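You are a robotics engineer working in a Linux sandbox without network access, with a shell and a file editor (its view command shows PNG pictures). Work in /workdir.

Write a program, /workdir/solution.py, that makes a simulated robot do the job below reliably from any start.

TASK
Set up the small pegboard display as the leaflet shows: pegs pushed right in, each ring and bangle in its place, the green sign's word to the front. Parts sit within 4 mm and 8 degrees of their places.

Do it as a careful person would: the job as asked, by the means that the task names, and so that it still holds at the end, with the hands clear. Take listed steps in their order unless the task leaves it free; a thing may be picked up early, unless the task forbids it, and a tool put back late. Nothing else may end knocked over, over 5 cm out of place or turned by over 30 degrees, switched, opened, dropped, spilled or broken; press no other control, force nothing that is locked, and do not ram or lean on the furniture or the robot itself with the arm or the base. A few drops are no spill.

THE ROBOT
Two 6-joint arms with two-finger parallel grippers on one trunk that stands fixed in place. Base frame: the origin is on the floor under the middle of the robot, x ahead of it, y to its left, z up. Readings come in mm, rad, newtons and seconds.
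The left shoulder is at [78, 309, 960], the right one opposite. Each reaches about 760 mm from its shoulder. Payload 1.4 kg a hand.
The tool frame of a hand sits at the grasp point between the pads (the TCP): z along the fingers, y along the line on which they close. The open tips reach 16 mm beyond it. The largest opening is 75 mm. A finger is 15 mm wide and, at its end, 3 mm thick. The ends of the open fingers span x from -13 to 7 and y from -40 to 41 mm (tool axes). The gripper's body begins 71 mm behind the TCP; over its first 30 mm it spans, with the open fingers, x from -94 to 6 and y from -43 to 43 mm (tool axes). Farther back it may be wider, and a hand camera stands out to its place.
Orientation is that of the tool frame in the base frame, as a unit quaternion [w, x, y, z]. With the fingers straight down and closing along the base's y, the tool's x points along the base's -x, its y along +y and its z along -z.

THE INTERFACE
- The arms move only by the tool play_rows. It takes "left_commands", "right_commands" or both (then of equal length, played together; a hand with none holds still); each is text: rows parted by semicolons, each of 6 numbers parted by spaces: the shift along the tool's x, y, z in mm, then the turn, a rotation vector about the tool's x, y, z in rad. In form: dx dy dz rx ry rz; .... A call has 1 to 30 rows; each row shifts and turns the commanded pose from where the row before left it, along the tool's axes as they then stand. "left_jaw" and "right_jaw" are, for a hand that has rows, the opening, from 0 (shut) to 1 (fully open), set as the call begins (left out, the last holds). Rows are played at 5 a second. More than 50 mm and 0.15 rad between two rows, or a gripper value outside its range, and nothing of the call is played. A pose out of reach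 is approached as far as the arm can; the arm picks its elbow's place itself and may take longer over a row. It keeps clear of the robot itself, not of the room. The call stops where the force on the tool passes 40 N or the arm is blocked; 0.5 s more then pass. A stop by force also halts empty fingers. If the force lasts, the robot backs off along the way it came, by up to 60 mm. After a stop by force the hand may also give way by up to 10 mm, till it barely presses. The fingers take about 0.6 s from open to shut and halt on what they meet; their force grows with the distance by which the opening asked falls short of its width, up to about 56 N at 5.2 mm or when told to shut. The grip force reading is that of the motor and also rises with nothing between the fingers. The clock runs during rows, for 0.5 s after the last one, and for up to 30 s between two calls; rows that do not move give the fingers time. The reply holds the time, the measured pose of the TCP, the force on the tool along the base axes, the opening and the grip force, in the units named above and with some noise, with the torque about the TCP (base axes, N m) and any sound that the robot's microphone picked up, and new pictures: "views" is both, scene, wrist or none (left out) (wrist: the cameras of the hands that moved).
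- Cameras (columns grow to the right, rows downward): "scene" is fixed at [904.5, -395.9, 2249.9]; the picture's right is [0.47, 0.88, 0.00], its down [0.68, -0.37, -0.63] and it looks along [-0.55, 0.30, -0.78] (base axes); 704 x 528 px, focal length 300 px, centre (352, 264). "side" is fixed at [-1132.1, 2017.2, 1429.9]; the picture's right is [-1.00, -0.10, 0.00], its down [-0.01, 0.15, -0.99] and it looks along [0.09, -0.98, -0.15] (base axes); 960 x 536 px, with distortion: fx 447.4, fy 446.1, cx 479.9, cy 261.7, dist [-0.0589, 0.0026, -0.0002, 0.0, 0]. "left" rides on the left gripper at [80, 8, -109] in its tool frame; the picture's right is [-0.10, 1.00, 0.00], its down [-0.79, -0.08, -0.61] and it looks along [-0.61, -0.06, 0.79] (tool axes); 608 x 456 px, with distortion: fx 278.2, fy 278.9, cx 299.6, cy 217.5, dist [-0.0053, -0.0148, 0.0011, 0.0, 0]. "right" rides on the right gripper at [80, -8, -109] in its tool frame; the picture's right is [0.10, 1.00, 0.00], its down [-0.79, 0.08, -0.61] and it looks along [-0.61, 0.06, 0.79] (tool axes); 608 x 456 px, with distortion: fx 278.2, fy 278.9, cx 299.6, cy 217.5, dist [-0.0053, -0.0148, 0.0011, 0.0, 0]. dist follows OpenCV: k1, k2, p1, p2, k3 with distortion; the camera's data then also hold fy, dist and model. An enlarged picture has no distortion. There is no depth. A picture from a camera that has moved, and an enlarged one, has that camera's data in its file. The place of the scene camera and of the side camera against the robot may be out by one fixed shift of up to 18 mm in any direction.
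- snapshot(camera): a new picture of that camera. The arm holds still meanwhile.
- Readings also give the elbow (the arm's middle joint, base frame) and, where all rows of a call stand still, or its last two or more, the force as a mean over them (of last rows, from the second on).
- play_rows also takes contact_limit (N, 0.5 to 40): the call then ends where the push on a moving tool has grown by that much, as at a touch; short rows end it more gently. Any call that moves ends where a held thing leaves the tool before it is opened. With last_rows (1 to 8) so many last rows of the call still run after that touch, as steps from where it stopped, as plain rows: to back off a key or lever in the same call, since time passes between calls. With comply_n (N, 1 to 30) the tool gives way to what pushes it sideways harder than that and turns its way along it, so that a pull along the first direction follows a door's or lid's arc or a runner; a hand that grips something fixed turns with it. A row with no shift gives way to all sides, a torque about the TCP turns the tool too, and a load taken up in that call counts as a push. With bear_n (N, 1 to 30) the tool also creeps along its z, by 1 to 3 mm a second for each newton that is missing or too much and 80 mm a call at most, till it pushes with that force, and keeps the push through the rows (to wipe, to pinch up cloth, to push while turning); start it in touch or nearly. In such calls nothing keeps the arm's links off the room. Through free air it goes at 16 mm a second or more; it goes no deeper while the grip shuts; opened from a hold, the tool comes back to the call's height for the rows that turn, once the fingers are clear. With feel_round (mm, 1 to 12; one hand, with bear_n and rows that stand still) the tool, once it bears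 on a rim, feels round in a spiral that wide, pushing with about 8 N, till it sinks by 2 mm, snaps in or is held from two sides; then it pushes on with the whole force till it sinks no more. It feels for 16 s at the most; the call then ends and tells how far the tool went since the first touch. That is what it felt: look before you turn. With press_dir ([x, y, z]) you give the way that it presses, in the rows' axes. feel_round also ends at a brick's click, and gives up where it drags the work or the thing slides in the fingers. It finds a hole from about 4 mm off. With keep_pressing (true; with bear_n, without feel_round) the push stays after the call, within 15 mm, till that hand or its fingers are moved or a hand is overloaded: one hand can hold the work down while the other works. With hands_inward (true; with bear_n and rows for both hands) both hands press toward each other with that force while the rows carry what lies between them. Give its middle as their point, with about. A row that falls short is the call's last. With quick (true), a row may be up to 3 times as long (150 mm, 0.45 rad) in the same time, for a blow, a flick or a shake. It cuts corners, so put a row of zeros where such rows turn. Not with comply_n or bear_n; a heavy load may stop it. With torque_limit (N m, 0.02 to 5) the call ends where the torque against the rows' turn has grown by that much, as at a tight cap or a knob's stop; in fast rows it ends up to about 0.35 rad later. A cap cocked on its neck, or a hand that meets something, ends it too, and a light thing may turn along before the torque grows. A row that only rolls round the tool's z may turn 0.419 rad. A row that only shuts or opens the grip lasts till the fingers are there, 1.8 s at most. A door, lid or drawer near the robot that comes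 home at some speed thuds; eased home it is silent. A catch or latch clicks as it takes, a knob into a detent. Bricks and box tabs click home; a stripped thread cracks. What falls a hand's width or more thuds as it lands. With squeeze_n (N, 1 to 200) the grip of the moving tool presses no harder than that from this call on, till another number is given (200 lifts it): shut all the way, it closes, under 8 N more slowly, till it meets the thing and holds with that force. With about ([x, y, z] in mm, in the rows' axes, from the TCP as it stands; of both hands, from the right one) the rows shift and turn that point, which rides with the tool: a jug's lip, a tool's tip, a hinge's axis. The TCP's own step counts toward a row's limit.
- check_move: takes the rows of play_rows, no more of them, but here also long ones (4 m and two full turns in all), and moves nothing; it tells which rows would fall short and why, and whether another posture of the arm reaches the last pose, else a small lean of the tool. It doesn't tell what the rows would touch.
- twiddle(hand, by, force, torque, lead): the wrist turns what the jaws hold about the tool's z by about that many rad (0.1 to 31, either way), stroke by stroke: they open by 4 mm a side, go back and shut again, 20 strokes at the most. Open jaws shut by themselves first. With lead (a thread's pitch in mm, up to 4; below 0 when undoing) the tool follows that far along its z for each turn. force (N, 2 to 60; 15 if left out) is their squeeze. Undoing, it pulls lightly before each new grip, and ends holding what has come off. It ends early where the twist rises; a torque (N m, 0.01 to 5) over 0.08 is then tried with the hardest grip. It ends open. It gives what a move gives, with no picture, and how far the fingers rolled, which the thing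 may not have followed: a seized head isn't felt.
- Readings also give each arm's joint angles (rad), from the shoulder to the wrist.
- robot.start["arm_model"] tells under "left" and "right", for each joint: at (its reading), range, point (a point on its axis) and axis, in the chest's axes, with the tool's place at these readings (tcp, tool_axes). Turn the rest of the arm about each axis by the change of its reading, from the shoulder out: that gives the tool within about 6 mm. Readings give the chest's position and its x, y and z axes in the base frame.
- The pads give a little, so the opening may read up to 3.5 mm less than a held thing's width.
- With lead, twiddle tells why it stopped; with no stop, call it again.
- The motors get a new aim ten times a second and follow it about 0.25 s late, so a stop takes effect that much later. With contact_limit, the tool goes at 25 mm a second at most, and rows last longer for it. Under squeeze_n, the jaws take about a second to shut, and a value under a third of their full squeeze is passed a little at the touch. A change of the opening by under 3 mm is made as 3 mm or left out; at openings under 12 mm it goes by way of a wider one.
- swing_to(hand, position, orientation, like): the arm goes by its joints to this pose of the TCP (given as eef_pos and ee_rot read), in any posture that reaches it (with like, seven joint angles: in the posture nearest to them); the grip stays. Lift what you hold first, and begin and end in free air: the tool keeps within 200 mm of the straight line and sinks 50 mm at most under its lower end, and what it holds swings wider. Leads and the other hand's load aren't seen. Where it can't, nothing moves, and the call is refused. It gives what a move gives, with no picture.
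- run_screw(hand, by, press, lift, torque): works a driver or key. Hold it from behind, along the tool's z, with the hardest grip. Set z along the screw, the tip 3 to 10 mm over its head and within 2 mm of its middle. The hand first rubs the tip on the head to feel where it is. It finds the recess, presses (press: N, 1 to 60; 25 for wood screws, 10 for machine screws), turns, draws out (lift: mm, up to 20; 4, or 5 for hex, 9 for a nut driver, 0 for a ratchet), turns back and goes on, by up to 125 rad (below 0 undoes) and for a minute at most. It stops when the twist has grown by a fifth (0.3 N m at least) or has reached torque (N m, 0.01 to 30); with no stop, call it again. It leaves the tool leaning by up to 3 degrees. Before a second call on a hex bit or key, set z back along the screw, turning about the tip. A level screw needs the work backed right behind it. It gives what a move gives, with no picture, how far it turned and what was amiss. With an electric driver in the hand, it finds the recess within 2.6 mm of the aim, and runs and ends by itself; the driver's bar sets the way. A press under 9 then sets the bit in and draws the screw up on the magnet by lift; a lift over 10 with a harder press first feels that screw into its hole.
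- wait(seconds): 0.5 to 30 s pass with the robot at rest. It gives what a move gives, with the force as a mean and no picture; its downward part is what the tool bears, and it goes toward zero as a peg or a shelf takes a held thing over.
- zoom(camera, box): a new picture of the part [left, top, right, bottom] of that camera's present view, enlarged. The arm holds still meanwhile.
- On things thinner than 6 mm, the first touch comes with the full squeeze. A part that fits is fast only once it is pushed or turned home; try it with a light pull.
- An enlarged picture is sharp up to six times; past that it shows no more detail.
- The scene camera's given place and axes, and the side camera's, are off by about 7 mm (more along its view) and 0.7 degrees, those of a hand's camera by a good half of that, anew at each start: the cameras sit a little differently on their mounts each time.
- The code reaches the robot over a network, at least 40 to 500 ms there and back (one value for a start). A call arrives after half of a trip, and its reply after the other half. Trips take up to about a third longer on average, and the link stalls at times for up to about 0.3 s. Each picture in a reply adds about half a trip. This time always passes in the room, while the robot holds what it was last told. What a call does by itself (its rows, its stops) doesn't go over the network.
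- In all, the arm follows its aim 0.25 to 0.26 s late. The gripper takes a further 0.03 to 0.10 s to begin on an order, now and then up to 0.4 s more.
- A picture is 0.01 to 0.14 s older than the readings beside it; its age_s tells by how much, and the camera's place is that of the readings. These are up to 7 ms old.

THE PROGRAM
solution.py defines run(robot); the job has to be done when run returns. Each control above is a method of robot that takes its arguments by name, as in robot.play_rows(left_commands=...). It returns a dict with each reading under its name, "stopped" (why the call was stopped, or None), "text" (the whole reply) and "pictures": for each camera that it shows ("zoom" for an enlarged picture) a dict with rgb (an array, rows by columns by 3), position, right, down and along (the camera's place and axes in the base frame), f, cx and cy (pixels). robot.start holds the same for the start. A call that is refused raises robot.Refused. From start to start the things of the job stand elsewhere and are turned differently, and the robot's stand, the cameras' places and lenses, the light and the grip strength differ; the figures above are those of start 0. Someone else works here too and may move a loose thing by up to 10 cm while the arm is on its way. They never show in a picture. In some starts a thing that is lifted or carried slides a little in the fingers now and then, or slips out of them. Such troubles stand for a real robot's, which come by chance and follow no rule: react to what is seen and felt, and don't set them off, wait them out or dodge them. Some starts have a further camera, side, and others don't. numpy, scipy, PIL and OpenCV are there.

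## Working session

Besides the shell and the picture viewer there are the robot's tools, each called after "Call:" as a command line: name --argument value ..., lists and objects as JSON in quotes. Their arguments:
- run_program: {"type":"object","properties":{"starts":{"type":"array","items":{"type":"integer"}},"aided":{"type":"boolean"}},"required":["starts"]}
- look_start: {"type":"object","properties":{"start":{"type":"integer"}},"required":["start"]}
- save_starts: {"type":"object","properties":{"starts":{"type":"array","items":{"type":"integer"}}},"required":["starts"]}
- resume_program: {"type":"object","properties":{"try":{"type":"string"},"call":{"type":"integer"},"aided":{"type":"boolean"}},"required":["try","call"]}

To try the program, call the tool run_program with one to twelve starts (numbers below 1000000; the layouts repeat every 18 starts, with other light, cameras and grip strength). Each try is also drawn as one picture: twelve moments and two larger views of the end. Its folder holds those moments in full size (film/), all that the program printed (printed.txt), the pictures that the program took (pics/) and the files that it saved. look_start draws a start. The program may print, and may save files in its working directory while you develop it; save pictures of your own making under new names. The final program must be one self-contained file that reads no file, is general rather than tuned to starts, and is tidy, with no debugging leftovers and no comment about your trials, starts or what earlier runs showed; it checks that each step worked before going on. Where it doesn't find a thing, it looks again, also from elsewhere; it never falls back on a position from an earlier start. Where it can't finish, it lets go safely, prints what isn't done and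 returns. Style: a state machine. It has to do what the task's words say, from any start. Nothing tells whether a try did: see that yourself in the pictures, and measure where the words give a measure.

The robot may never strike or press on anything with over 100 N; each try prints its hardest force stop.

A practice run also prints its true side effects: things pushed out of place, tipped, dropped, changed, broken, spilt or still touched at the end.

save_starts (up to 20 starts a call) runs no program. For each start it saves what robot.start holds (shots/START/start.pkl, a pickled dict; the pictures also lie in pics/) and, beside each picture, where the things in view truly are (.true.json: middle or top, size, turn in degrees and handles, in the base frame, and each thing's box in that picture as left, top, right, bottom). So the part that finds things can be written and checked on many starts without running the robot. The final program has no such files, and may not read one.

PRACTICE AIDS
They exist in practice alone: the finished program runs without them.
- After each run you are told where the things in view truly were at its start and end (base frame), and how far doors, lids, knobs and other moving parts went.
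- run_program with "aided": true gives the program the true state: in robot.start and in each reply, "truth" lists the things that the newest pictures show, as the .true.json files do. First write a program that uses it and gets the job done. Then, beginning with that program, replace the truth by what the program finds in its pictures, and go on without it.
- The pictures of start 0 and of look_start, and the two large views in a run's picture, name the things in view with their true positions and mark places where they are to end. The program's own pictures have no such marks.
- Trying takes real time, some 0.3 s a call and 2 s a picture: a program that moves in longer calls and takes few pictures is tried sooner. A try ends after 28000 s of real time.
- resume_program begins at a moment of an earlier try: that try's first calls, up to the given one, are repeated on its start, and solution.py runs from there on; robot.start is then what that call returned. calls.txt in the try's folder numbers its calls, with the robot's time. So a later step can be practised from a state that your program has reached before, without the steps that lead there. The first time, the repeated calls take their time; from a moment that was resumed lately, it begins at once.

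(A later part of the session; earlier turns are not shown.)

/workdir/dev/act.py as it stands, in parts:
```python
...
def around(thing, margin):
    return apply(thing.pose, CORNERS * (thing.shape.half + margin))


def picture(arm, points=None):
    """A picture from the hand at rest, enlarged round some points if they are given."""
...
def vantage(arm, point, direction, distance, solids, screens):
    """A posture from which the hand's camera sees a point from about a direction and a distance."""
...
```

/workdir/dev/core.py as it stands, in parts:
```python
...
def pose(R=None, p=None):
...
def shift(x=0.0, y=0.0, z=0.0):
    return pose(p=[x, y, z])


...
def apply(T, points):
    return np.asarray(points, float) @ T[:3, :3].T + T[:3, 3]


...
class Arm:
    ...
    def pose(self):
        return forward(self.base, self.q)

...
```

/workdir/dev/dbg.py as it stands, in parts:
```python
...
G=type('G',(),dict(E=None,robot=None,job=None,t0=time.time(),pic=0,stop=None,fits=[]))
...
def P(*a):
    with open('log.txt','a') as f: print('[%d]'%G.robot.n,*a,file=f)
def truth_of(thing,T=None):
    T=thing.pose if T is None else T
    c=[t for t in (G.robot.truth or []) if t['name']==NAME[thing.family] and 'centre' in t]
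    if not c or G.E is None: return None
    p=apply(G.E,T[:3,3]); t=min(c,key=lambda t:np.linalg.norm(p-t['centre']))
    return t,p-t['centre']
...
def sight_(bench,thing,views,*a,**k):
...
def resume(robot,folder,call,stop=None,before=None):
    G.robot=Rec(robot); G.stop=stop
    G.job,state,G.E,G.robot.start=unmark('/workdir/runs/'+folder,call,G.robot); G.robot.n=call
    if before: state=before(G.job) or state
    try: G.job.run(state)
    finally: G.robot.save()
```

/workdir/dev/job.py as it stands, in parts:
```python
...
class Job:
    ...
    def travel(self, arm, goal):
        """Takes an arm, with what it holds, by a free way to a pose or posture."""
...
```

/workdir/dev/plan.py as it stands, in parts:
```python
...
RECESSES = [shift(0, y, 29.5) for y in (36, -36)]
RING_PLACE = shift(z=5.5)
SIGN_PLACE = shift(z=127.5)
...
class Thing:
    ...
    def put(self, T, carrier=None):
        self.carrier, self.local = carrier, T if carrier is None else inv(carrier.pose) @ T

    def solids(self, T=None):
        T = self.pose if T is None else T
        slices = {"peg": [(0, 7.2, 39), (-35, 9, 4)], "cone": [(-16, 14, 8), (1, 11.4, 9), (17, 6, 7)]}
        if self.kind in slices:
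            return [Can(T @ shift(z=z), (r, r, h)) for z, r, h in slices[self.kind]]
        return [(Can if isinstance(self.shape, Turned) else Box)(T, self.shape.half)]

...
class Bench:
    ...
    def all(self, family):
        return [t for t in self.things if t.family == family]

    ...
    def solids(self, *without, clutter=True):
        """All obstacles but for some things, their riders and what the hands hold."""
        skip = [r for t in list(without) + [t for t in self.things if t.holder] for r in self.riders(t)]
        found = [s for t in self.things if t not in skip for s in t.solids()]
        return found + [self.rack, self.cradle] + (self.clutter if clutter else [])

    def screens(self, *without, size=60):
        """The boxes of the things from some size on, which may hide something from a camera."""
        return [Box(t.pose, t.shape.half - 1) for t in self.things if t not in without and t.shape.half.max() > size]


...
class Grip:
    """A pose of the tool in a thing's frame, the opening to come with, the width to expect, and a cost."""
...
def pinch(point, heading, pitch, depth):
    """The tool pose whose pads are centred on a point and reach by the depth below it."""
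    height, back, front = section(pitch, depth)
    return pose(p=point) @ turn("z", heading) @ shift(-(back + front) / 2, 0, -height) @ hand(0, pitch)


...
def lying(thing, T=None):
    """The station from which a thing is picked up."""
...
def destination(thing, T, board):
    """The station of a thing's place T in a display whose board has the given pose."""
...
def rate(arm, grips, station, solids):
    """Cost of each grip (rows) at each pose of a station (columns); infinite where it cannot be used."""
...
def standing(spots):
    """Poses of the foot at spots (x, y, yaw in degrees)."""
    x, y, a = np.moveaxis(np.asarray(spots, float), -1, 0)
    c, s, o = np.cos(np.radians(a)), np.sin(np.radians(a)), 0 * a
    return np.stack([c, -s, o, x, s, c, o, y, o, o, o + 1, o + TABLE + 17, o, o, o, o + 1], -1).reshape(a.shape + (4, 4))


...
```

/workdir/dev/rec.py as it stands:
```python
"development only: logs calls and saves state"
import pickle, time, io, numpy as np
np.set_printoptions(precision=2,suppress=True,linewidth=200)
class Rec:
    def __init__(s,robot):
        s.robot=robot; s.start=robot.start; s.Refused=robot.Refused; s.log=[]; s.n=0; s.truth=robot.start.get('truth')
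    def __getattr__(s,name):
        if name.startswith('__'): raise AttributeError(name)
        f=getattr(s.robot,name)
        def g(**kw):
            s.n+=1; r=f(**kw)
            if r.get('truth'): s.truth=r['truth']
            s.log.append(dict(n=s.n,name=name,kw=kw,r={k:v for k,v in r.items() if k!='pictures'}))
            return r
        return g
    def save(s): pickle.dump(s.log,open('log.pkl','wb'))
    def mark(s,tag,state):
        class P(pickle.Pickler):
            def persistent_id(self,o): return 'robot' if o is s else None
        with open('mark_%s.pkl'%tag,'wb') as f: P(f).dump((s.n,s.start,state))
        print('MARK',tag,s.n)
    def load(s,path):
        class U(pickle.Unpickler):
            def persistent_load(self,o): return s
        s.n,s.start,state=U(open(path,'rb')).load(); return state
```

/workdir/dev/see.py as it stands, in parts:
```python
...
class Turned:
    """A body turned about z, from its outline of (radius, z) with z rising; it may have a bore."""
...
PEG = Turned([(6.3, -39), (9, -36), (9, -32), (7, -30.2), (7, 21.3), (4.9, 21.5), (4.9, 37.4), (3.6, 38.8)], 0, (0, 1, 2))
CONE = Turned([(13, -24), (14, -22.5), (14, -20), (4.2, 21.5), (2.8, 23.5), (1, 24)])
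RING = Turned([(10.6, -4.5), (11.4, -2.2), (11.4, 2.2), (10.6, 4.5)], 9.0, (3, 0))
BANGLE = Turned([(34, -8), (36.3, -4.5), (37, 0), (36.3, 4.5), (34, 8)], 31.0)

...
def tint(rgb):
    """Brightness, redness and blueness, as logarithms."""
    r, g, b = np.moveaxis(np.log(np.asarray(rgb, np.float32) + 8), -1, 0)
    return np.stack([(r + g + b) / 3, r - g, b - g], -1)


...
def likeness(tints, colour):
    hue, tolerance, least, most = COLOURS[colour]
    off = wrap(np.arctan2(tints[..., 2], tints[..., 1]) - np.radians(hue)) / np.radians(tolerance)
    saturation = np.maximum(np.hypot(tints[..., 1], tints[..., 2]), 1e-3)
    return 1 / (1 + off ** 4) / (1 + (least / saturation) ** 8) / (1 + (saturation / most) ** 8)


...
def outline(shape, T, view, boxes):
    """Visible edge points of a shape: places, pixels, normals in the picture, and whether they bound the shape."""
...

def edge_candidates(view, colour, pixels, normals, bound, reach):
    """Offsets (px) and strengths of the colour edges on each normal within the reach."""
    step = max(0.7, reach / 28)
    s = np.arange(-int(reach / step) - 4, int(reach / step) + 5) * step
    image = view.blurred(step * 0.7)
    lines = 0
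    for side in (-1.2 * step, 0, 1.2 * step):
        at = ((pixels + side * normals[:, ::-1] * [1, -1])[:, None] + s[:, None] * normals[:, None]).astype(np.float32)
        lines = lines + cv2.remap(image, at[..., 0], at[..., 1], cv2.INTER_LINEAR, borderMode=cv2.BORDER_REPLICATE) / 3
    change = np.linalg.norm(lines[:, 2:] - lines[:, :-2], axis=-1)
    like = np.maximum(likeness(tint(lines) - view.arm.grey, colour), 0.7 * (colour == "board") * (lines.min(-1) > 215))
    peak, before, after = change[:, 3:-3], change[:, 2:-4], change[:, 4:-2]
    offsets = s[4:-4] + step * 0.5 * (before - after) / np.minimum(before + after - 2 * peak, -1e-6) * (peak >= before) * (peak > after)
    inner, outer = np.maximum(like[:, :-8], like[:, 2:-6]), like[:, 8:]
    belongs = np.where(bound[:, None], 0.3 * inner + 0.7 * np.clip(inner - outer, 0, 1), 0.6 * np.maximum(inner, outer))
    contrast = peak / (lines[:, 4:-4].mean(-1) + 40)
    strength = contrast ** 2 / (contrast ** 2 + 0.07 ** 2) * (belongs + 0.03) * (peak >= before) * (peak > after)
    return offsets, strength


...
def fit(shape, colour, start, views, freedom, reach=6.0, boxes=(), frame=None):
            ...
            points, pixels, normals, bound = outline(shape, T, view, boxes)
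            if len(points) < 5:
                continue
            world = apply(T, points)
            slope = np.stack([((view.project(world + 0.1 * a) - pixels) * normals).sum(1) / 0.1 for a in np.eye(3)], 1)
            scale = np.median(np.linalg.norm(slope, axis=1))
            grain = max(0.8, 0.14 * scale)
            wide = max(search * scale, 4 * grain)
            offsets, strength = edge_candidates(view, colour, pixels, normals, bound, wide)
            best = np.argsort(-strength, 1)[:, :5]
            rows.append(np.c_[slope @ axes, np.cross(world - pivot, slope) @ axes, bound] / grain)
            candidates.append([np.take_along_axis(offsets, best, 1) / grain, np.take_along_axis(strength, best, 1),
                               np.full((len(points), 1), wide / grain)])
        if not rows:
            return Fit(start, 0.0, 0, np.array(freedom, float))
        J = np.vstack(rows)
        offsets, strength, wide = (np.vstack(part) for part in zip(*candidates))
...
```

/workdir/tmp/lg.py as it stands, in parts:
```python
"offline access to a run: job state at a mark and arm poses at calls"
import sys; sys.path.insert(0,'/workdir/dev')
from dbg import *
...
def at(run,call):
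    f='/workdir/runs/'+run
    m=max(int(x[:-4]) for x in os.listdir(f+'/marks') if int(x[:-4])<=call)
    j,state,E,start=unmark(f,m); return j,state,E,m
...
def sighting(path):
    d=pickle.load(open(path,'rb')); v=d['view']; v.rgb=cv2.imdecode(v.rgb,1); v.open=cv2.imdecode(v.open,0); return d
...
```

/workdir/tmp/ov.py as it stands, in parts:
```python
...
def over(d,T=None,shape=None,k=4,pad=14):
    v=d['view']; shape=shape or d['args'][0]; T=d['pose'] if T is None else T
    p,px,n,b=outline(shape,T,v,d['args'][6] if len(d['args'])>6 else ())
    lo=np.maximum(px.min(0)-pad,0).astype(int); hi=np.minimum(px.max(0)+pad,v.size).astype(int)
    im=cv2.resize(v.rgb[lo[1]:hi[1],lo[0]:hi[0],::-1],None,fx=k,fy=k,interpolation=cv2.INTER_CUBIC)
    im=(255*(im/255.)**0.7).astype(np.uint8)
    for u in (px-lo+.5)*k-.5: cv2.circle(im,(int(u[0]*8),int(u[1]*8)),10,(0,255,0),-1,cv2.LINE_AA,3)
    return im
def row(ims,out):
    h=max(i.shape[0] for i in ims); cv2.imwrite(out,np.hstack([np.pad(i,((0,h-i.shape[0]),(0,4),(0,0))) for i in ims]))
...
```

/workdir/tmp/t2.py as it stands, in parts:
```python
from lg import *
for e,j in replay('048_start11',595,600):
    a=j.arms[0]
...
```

View /workdir/tmp/m.png

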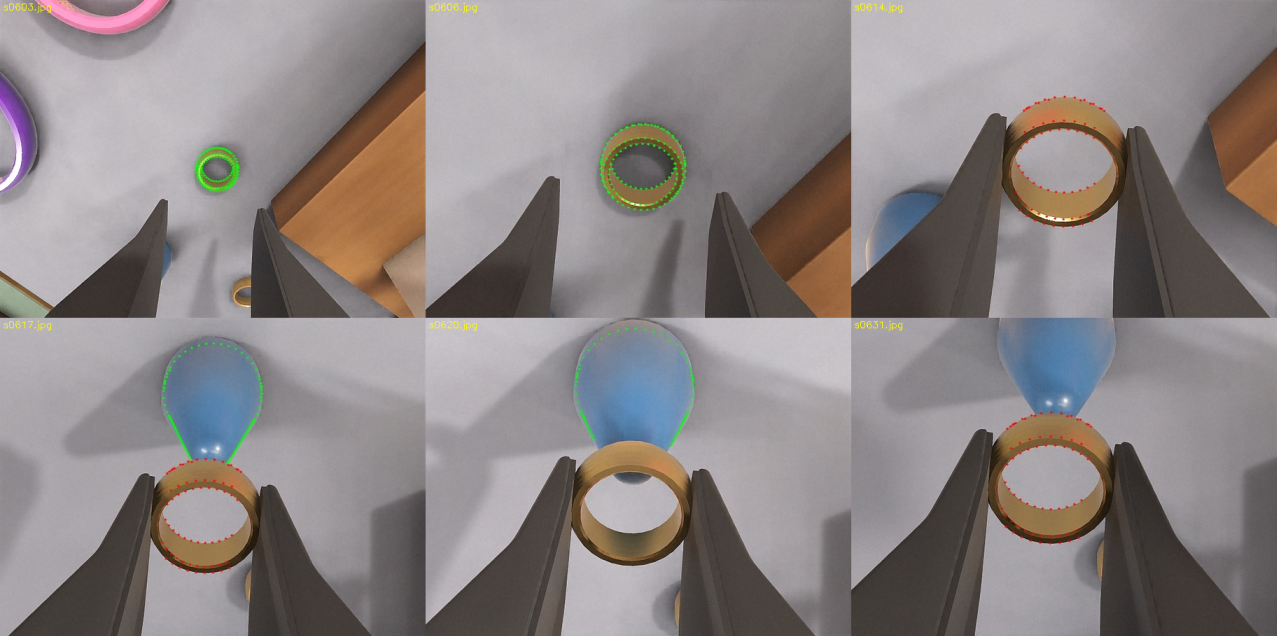

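```bash
cd /workdir; cat tmp/rf.py tmp/ov.py; python - <<'EOF'
s=open('dev/see.py').read()
s=s.replace('''def edge_candidates(view, colour, pixels, normals, bound, reach):
    """Offsets (px) and strengths of the colour edges on each normal within the reach."""''','''def edge_candidates(view, colour, pixels, normals, bound, reach, scale):
    """Offsets (px) and strengths of the colour edges on each normal within the reach; scale is in px a mm."""''')
s=s.replace('''    belongs = np.where(''','''    if colour == "cone":
        # The glossy cone mirrors the mat along its outline and shows its own colour only farther in.
        deep = (pixels[:, None] - scale * np.array([[2.0], [4.0], [6.0]]) * normals[:, None]).astype(np.float32)
        deep = tint(cv2.remap(image, deep[..., 0], deep[..., 1], cv2.INTER_LINEAR)) - view.arm.grey
        inner = np.maximum(inner, 0.8 * likeness(deep, colour).max(1, keepdims=True))
    belongs = np.where(''')
s=s.replace("normals, bound, wide)","normals, bound, wide, scale)")
open('dev/see.py','w').write(s)
EOF
cd tmp; export OMP_NUM_THREADS=1; python ov.py m.png 0.8 $(ls ../runs/049_start11/sights/*cone.pkl | head -6)
```

```text
"refit saved sightings: rf.py run glob"
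from lg import *
for p in sorted(glob.glob('/workdir/runs/%s/sights/%s.pkl'%tuple(sys.argv[1:3])),key=lambda p:int(os.path.basename(p).split('_')[0])):
    d=sighting(p); a=list(d['args']); a[3]=[d['view']]; f=fit(*a); t=d['truth']
    e=lambda T: apply(d['E'],T[:3,3])-t['centre'] if t else ''
    print(os.path.basename(p),'start',e(a[2]),'old',e(d['pose']),'new',e(f.pose),'%.2f'%f.support,f.spread)
"overlay enlarged: ov.py out scale files"
from lg import *
def over(d,T=None,shape=None,k=4,pad=14):
    v=d['view']; shape=shape or d['args'][0]; T=d['pose'] if T is None else T
    p,px,n,b=outline(shape,T,v,d['args'][6] if len(d['args'])>6 else ())
    lo=np.maximum(px.min(0)-pad,0).astype(int); hi=np.minimum(px.max(0)+pad,v.size).astype(int)
    im=cv2.resize(v.rgb[lo[1]:hi[1],lo[0]:hi[0],::-1],None,fx=k,fy=k,interpolation=cv2.INTER_CUBIC)
    im=(255*(im/255.)**0.7).astype(np.uint8)
    for u in (px-lo+.5)*k-.5: cv2.circle(im,(int(u[0]*8),int(u[1]*8)),10,(0,255,0),-1,cv2.LINE_AA,3)
    return im
def row(ims,out):
    h=max(i.shape[0] for i in ims); cv2.imwrite(out,np.hstack([np.pad(i,((0,h-i.shape[0]),(0,4),(0,0))) for i in ims]))
if __name__=='__main__':
    row([over(sighting(p),k=float(sys.argv[2])) for p in sys.argv[3:]],sys.argv[1])
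```

```bash
cd /workdir/tmp; export OMP_NUM_THREADS=1; python rf.py 049_start11 '*cone' | cut -c1-170; cat > ov2.py <<'EOF'
"refit and overlay: ov2.py out scale files"
from ov import *
ims=[]
for p in sys.argv[3:]:
    d=sighting(p); a=list(d['args']); a[0]=KINDS[d['kind']][0]; a[3]=[d['view']]; f=fit(*a); ims.append(over(d,f.pose,a[0],k=float(sys.argv[2])))
row(ims,sys.argv[1])
EOF
python ov2.py m.png 2 $(ls ../runs/049_start11/sights/*cone.pkl | head -4)
```

```text
617_cone.pkl start [ 0.09 -0.05  0.88] old [3.04 0.28 1.36] new [2.82 0.25 1.7 ] 0.79 [0.34 0.05 0.78 0.17 0.33 5.  ]
620_cone.pkl start [3.04 0.28 1.36] old [2.37 0.19 1.93] new [1.96 0.08 2.69] 0.72 [0.35 0.1  0.7  0.3  0.45 5.  ]
635_cone.pkl start [ 0.56 -2.18 -2.47] old [ 4.12  0.69 -1.82] new [ 3.9   0.63 -1.54] 0.69 [0.35 0.07 0.78 0.19 0.36 5.  ]
638_cone.pkl start [ 4.12  0.69 -1.82] old [ 3.71  0.99 -1.44] new [ 3.51  0.97 -0.9 ] 0.61 [0.35 0.1  0.72 0.29 0.45 4.98]
654_cone.pkl start [-1.71 -0.93  0.21] old [2.75 0.96 1.26] new [2.27 0.88 2.07] 0.86 [0.34 0.08 0.78 0.24 0.4  5.  ]
657_cone.pkl start [2.75 0.96 1.26] old [2.4  0.07 1.4 ] new [1.33 0.1  1.56] 0.43 [0.33 0.17 0.72 0.44 0.49 5.  ]
673_cone.pkl start [-1.79 -1.32  0.27] old [2.44 0.22 1.22] new [2.09 0.13 1.98] 0.79 [0.35 0.07 0.77 0.22 0.4  5.  ]
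676_cone.pkl start [2.44 0.22 1.22] old [2.52 0.12 1.59] new [ 2.15 -0.01  2.35] 0.63 [0.35 0.1  0.71 0.29 0.45 5.  ]
692_cone.pkl start [-1.8  -1.22  0.69] old [2.56 1.16 1.16] new [2.31 1.13 1.55] 0.62 [0.36 0.11 0.77 0.32 0.45 5.  ]
707_cone.pkl start [-1.55 -1.19  0.7 ] old [2.81 0.62 1.2 ] new [2.44 0.56 1.72] 0.75 [0.36 0.11 0.76 0.31 0.45 5.  ]
```

View /workdir/tmp/m.png

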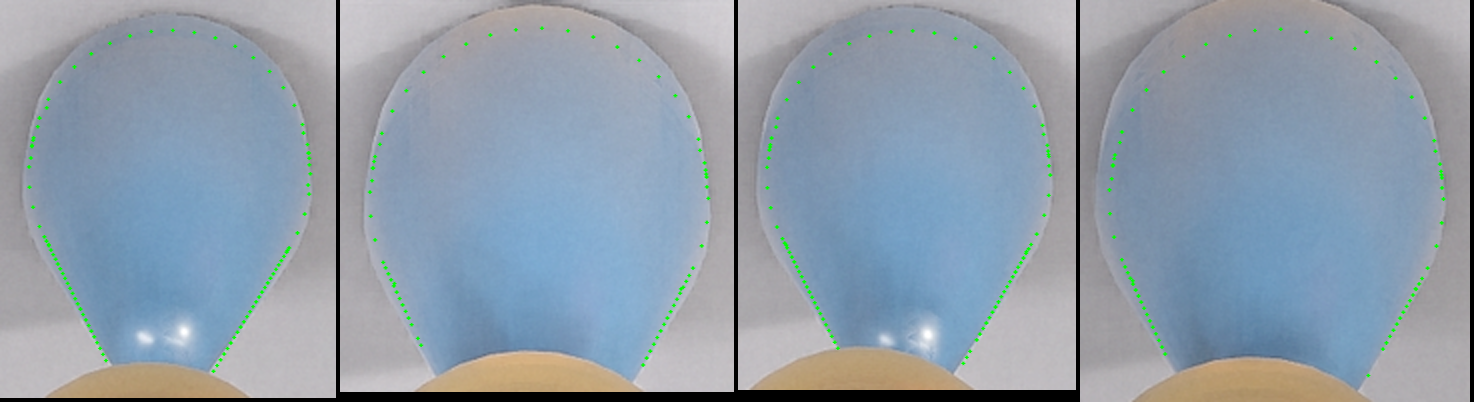

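```bash
cd /workdir; cat > solution.py <<'EOF'
import sys; sys.path.insert(0,'/workdir/dev')
from dbg import *
import dbg
def before(j):
    j.exits={a:[] for a in j.arms}; b=j.bench; arm=j.arms[1]
    for th,dirs in ((b.all('cone')[0],((-1,0,.35),(-.5,-1,.4),(-.3,0,1))),(b.all('cone')[1],((-1,-.3,.35),)),(b.all('bangle')[3],((0,-1,.4),(-.2,0,1))),(b.all('bangle')[2],((0,-1,.5),))):
        for d in dirs:
            q=vantage(arm,th.pose[:3,3],d,190.,b.solids(),b.screens())
            if q is None: continue
            j.travel(arm,q); T=th.pose; dbg.sight_(b,th,[picture(arm,around(th,8))]); P(truth_of(th)[0]); th.put(T)
    G.stop=lambda j,s:True
def run(robot):
    resume(robot,'048_start11',596,None,before)
EOF
```

```text
(no output)
```

Call:
resume_program --try "048_start11" --call 596 --aided true

```text
start 11: the program ran to its end; ended at 1145 s after 24 calls; force stops 0; side effects: none; picture: runs/050_start11/film.png
truly, at the start (base frame, mm): display foot middle [450.0, 3.0, 757.0], turned -82.0 degrees; small pegboard middle [411.0, 299.0, 865.0], turned -1.0 degrees; display peg middle [274.0, 115.0, 759.0], turned -80.0 degrees; display peg middle [281.0, 77.0, 759.0], turned -80.0 degrees; display peg middle [287.0, 42.0, 759.0], turned -80.0 degrees; display peg middle [293.0, 6.0, 759.0], turned -80.0 degrees; display peg middle [299.0, -29.0, 759.0], turned -80.0 degrees; display peg middle [305.0, -65.0, 759.0], turned -80.0 degrees; ring shelf middle [329.0, 209.0, 748.0], turned 176.0 degrees; ring cone middle [557.0, -225.0, 764.0], turned -105.0 degrees; wide band ring middle [506.0, -228.0, 744.0], turned -66.0 degrees; ring cone middle [440.0, -259.0, 764.0], turned -94.0 degrees; wide band ring middle [421.0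, -189.0, 744.0], turned -80.0 degrees; resin bangle middle [321.0, -277.0, 748.0], turned -101.0 degrees; resin bangle middle [210.0, -152.0, 748.0], turned -103.0 degrees; resin bangle middle [209.0, -289.0, 748.0], turned -86.0 degrees
truly, at the end (base frame, mm): display foot middle [481.0, -16.0, 757.0], turned -76.0 degrees; small pegboard middle [489.0, -15.0, 864.0], turned -76.0 degrees; display peg middle [480.0, -109.0, 945.0], turned 102.0 degrees; display peg middle [481.0, -109.0, 855.0], turned 104.0 degrees; display peg middle [437.0, 65.0, 945.0], turned 105.0 degrees; display peg middle [459.0, -23.0, 810.0], turned 117.0 degrees; display peg middle [437.0, 65.0, 810.0], turned 116.0 degrees; display peg middle [459.0, -23.0, 945.0], turned 106.0 degrees; ring shelf middle [443.0, 20.0, 818.0], turned -76.0 degrees; ring cone middle [557.0, -225.0, 764.0], turned -105.0 degrees; wide band ring middle [452.0, -215.0, 744.0], turned -72.0 degrees; ring cone middle [440.0, -259.0, 764.0], turned -94.0 degrees; wide band ring middle [421.0, -189.0, 744.0], turned -80.0 degrees; resin bangle middle [321.0, -277.0, 748.0], turned -101.0 degrees; resin bangle middle [210.0, -152.0, 748.0], turned -103.0 degrees; resin bangle middle [209.0, -289.0, 748.0], turned -86.0 degrees
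```

```bash
cd /workdir/tmp; export OMP_NUM_THREADS=1; cut -c1-220 ../runs/050_start11/log.txt; python ov2.py m.png 1.6 $(ls ../runs/050_start11/sights/*cone.pkl); python ov2.py m2.png 1.3 $(ls ../runs/050_start11/sights/*p[iu]*.pkl); python - <<'EOF'
import cv2,numpy as np
a,b=cv2.imread('m.png'),cv2.imread('m2.png'); w=max(a.shape[1],b.shape[1])
cv2.imwrite('m.png',np.vstack([np.pad(x,((0,0),(0,w-x.shape[1]),(0,0))) for x in (a,b)]))
EOF
```

```text
[602]   sight cone   sup 0.75 n 127 d [ 2.7  1.3 -1.6] [ 0.1 -0.1  0. ] err [ 2.7  1.3 -0.8]
[602] {'name': 'ring cone', 'centre': [440.0, -259.0, 764.0], 'size': [28.0, 28.0, 48.0], 'yaw': -94.0, 'tilt': 0, 'foot_top_z': [740.0, 788.0]}
[605]   sight cone   sup 0.75 n 134 d [ 0.1  0.5 -0.7] [ 0.1 -0.  -0. ] err [0.2 0.5 0.1]
[605] {'name': 'ring cone', 'centre': [440.0, -259.0, 764.0], 'size': [28.0, 28.0, 48.0], 'yaw': -94.0, 'tilt': 0, 'foot_top_z': [740.0, 788.0]}
[608]   sight cone   sup 0.63 n 60 d [0.6 1.1 0.4] [ 0.2  0.4 -0.1] err [0.6 1.  1.3]
[608] {'name': 'ring cone', 'centre': [440.0, -259.0, 764.0], 'size': [28.0, 28.0, 48.0], 'yaw': -94.0, 'tilt': 0, 'foot_top_z': [740.0, 788.0]}
[611]   sight cone   sup 0.69 n 80 d [-3.1 -1.1 -0. ] [0.3 0.  0.4] err [-4.6 -0.7  0.1]
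[611] {'name': 'ring cone', 'centre': [557.0, -225.0, 764.0], 'size': [28.0, 28.0, 48.0], 'yaw': -105.0, 'tilt': 0, 'foot_top_z': [740.0, 788.0]}
[614]   sight purple   sup 0.73 n 187 d [-1.2 -1.8  2.3] [ 1.6  0.6 -0.1] err [-1.1 -2.4  2. ]
[614] {'name': 'resin bangle', 'centre': [321.0, -277.0, 748.0], 'size': [74.0, 74.0, 16.0], 'yaw': -101.0, 'tilt': 0, 'foot_top_z': [740.0, 756.0]}
[617]   sight purple   sup 0.77 n 194 d [-0.3  1.2  0.4] [ 0.4  0.2 -0.2] err [-0.3  0.7  0.1]
[617] {'name': 'resin bangle', 'centre': [321.0, -277.0, 748.0], 'size': [74.0, 74.0, 16.0], 'yaw': -101.0, 'tilt': 0, 'foot_top_z': [740.0, 756.0]}
[620]   sight pink   sup 0.86 n 188 d [-0.9 -2.1  2.2] [ 1.4  0.4 -0.9] err [101.8 -14.3   2.5]
[620] {'name': 'resin bangle', 'centre': [210.0, -152.0, 748.0], 'size': [74.0, 74.0, 16.0], 'yaw': -103.0, 'tilt': 0, 'foot_top_z': [740.0, 756.0]}
```

View /workdir/tmp/m.png

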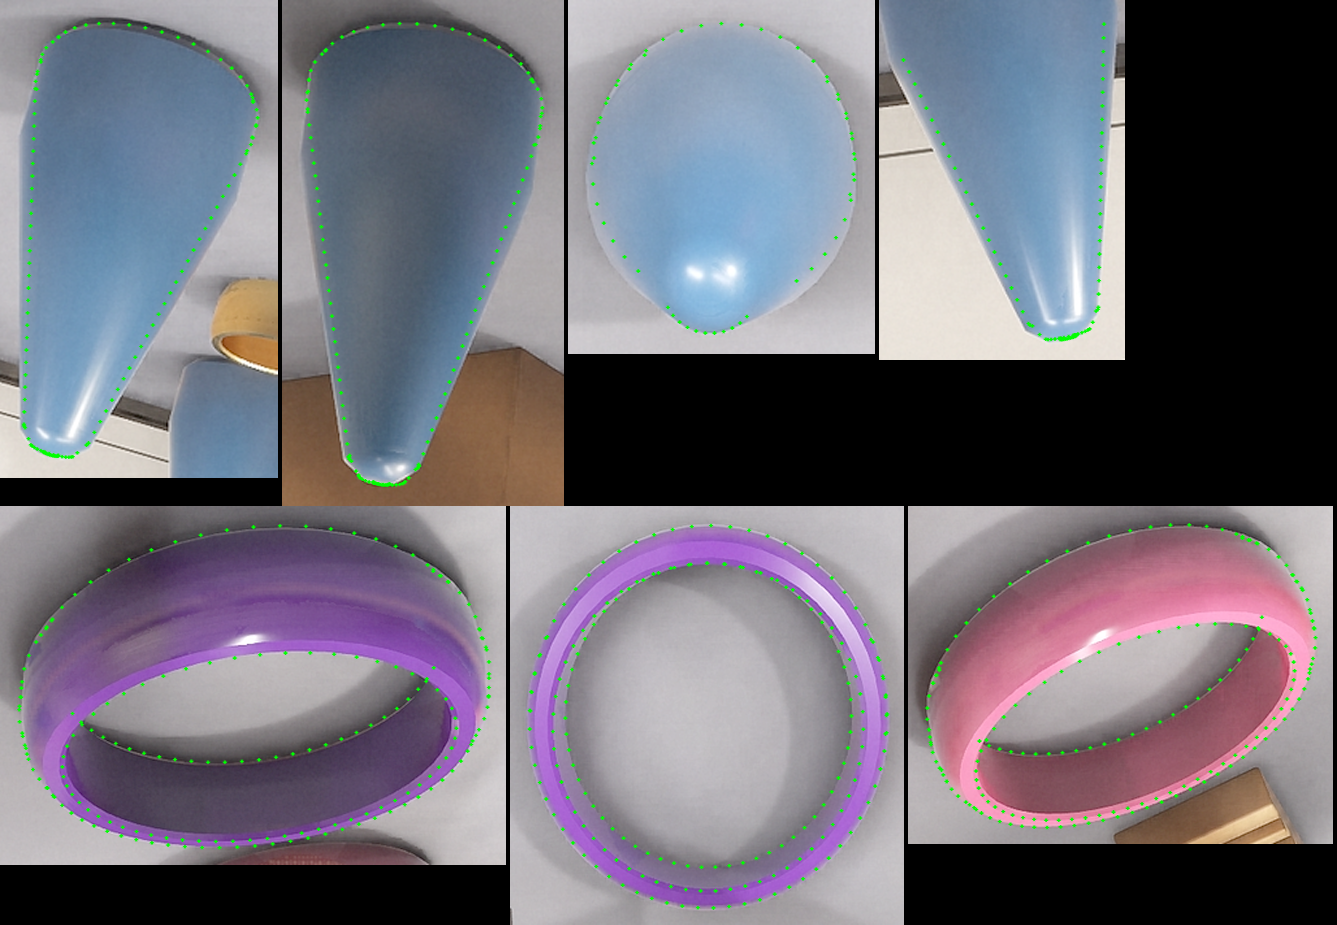

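```bash
cd /workdir/tmp; export OMP_NUM_THREADS=1; cat > prof.py <<'EOF'
from ov import *
from scipy.optimize import minimize
def score(shape,D,verbose=False):
    tot=0
    for d in D:
        a=list(d['args']); a[0]=shape; a[3]=[d['view']]; a[2]=d['pose']; a[5]=3.; f=fit(*a); v=d['view']
        p,px,n,b=outline(shape,f.pose,v,a[6]); sc=v.f[0]/np.linalg.norm(v.eye-f.pose[:3,3])
        o,s=edge_candidates(v,a[1],px,n,b,2.5*sc,sc); w=s*np.exp(-.5*(o/sc/.35)**2); tot+=w.max(1).mean()
        if verbose: print('%.2f'%f.support,(apply(d['E'],f.pose[:3,3])-d['truth']['centre']).round(1))
    return tot/len(D)
if sys.argv[1]=='cone':
    D=[sighting(p) for p in sorted(glob.glob('../runs/050_start11/sights/*cone.pkl'))+sorted(glob.glob('../runs/049_start11/sights/*cone.pkl'))[:2]]
    mk=lambda x: Turned([(x[0],-24),(14,-23),(x[1],x[2]),(x[3],x[4]),(x[5],24)]); x0=np.array([13,14,-12,4.5,22,1.5]); st=[.5,.3,1.5,.3,.6,.6]
else:
    D=[sighting(p) for p in sorted(glob.glob('../runs/050_start11/sights/*p[iu]*.pkl'))]
    mk=lambda x: Turned([(x[0],-8),(x[1],-x[2]),(x[3],0),(x[1],x[2]),(x[0],8)],x[4],(0,4)); x0=np.array([34,36.3,4.5,37,31.]); st=[.5,.4,.8,.3,.4]
x=x0.copy(); best=score(mk(x),D); print(best)
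for it in range(4):
    for k in range(len(x)):
        for s in (1,-1):
            while True:
                y=x.copy(); y[k]+=s*st[k]/(1+it//2); v=score(mk(y),D)
                if v>best+1e-4: x,best=y,v
                else: break
print(x,best); score(mk(x),D,True)
EOF
(python prof.py cone > a.txt &  python prof.py b > b.txt; wait); cat a.txt b.txt
```

```text
0.6593206654537489
[ 13.    13.85 -12.75   4.5   22.     1.2 ] 0.6767114601556843
1.00 [ 2.9  1.3 -0.8]
0.98 [0.3 0.4 0.1]
0.92 [0.4 0.9 1.3]
0.97 [-1.3  0.2 -0.4]
0.92 [1.4 0.  1.4]
0.89 [ 0.5 -0.2  1.7]
0.49913708712405613
[34.  36.7  1.3 36.7 31.4] 0.5680453645487145
0.79 [-1.1 -2.   1.8]
0.83 [-0.7  0.5  2.7]
0.90 [101.8 -13.8   2.2]
```

```bash
cd /workdir; python - <<'EOF'
s=open('dev/see.py').read()
s=s.replace("CONE = Turned([(13, -24), (14, -22.5), (14, -20), (4.2, 21.5), (2.8, 23.5), (1, 24)])","CONE = Turned([(13, -24), (14, -23), (14, -13), (4.5, 22), (1.2, 24)])")
s=s.replace("BANGLE = Turned([(34, -8), (36.3, -4.5), (37, 0), (36.3, 4.5), (34, 8)], 31.0)","BANGLE = Turned([(34, -8), (35.7, -4.3), (36.8, -1.2), (36.8, 1.2), (35.7, 4.3), (34, 8)], 31.3, (0, 5))")
open('dev/see.py','w').write(s)
s=open('dev/plan.py').read()
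s=s.replace('"cone": [(-16, 14, 8), (1, 11.4, 9), (17, 6, 7)]','"cone": [(-14, 14, 10), (5, 11.6, 9), (19, 6.5, 5)]')
s=s.replace("RING_PLACE = shift(z=5.5)","RING_PLACE = shift(z=9.5)")
open('dev/plan.py','w').write(s)
EOF
cd tmp; export OMP_NUM_THREADS=1; cat > t3.py <<'EOF'
from lg import *
np.set_printoptions(precision=1,suppress=True,linewidth=220)
j,state,E,m=at('049_start11',596); b=j.bench; cone=b.all('cone')[0]
ps=[-50,-45,-40,-35,-30,0,30,40,45,50,55,60,65,70,73,76,80,85,90]
print(ps)
F0=b.foot.pose
for spot in ((481,-16,14),(530,0,20),(530,100,20),(560,-60,15)):
  b.foot.put(standing(spot))
  for z in (-9.5,):
    grips=[Grip(pinch((0,0,z),0,p,4.5),40,28) for p in ps]
    for arm in j.arms:
        if spot[0]==481: print(arm.name,'table',rate(arm,grips,lying(cone),b.solids(cone)).min(1))
        for R in RECESSES:
            c=rate(arm,grips,destination(cone,b.shelf.pose@R,b.board.pose),b.solids(cone)); print(spot,arm.name,R[1,3],c.min(1))
EOF
python t3.py
```

```text
[-50, -45, -40, -35, -30, 0, 30, 40, 45, 50, 55, 60, 65, 70, 73, 76, 80, 85, 90]
left table [inf inf inf inf inf inf inf inf 1.5 0.6 inf inf inf inf inf inf inf inf inf]
(481, -16, 14) left 36.0 [inf 1.2 1.1 1.5 2.1 inf inf inf inf inf inf inf inf 0.8 0.8 1.2 3.7 inf inf]
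(481, -16, 14) left -36.0 [inf 1.1 1.4 inf inf inf inf inf inf inf inf inf inf 1.1 1.  1.2 inf inf inf]
right table [inf inf 2.  1.9 0.8 0.4 0.4 0.4 0.5 0.6 inf inf inf inf inf inf inf inf inf]
(481, -16, 14) right 36.0 [inf 2.1 2.2 2.3 inf inf inf inf inf inf inf inf inf 0.9 0.8 1.2 inf inf inf]
(481, -16, 14) right -36.0 [inf inf inf inf inf inf inf inf inf inf inf inf inf 0.8 0.8 1.1 inf inf inf]
(530, 0, 20) left 36.0 [inf 1.2 1.1 1.5 2.3 inf inf inf inf inf inf inf inf 0.8 0.8 0.8 1.8 inf inf]
(530, 0, 20) left -36.0 [inf 1.2 1.5 inf inf inf inf inf inf inf inf inf inf 1.2 1.  0.8 1.  inf inf]
(530, 0, 20) right 36.0 [inf 3.1 2.4 2.4 inf inf inf inf inf inf inf inf inf 0.8 0.8 0.8 1.1 inf inf]
(530, 0, 20) right -36.0 [inf inf inf inf inf inf inf inf inf inf inf inf inf 0.8 0.7 0.8 1.  inf inf]
(530, 100, 20) left 36.0 [inf 1.6 1.4 1.6 2.  inf inf inf inf inf inf inf inf 0.9 0.8 0.8 1.  inf inf]
(530, 100, 20) left -36.0 [inf 1.3 1.6 inf inf inf inf inf inf inf inf inf inf 1.1 0.9 0.8 0.8 inf inf]
(530, 100, 20) right 36.0 [inf inf inf inf inf inf inf inf inf inf inf inf inf 0.9 0.8 0.7 0.7 inf inf]
(530, 100, 20) right -36.0 [inf inf inf inf inf inf inf inf inf inf inf inf inf 0.8 0.7 0.7 0.7 inf inf]
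(560, -60, 15) left 36.0 [inf 1.3 1.2 1.6 inf inf inf inf inf inf inf inf inf 0.8 0.7 0.7 0.8 inf inf]
(560, -60, 15) left -36.0 [inf inf inf inf inf inf inf inf inf inf inf inf inf 1.5 1.  0.8 0.7 inf inf]
(560, -60, 15) right 36.0 [inf 3.2 2.4 2.3 inf inf inf inf inf inf inf inf inf 0.8 0.7 0.8 0.8 inf inf]
(560, -60, 15) right -36.0 [inf inf inf inf inf inf inf inf inf inf inf inf inf 0.8 0.7 0.8 0.8 inf inf]
```

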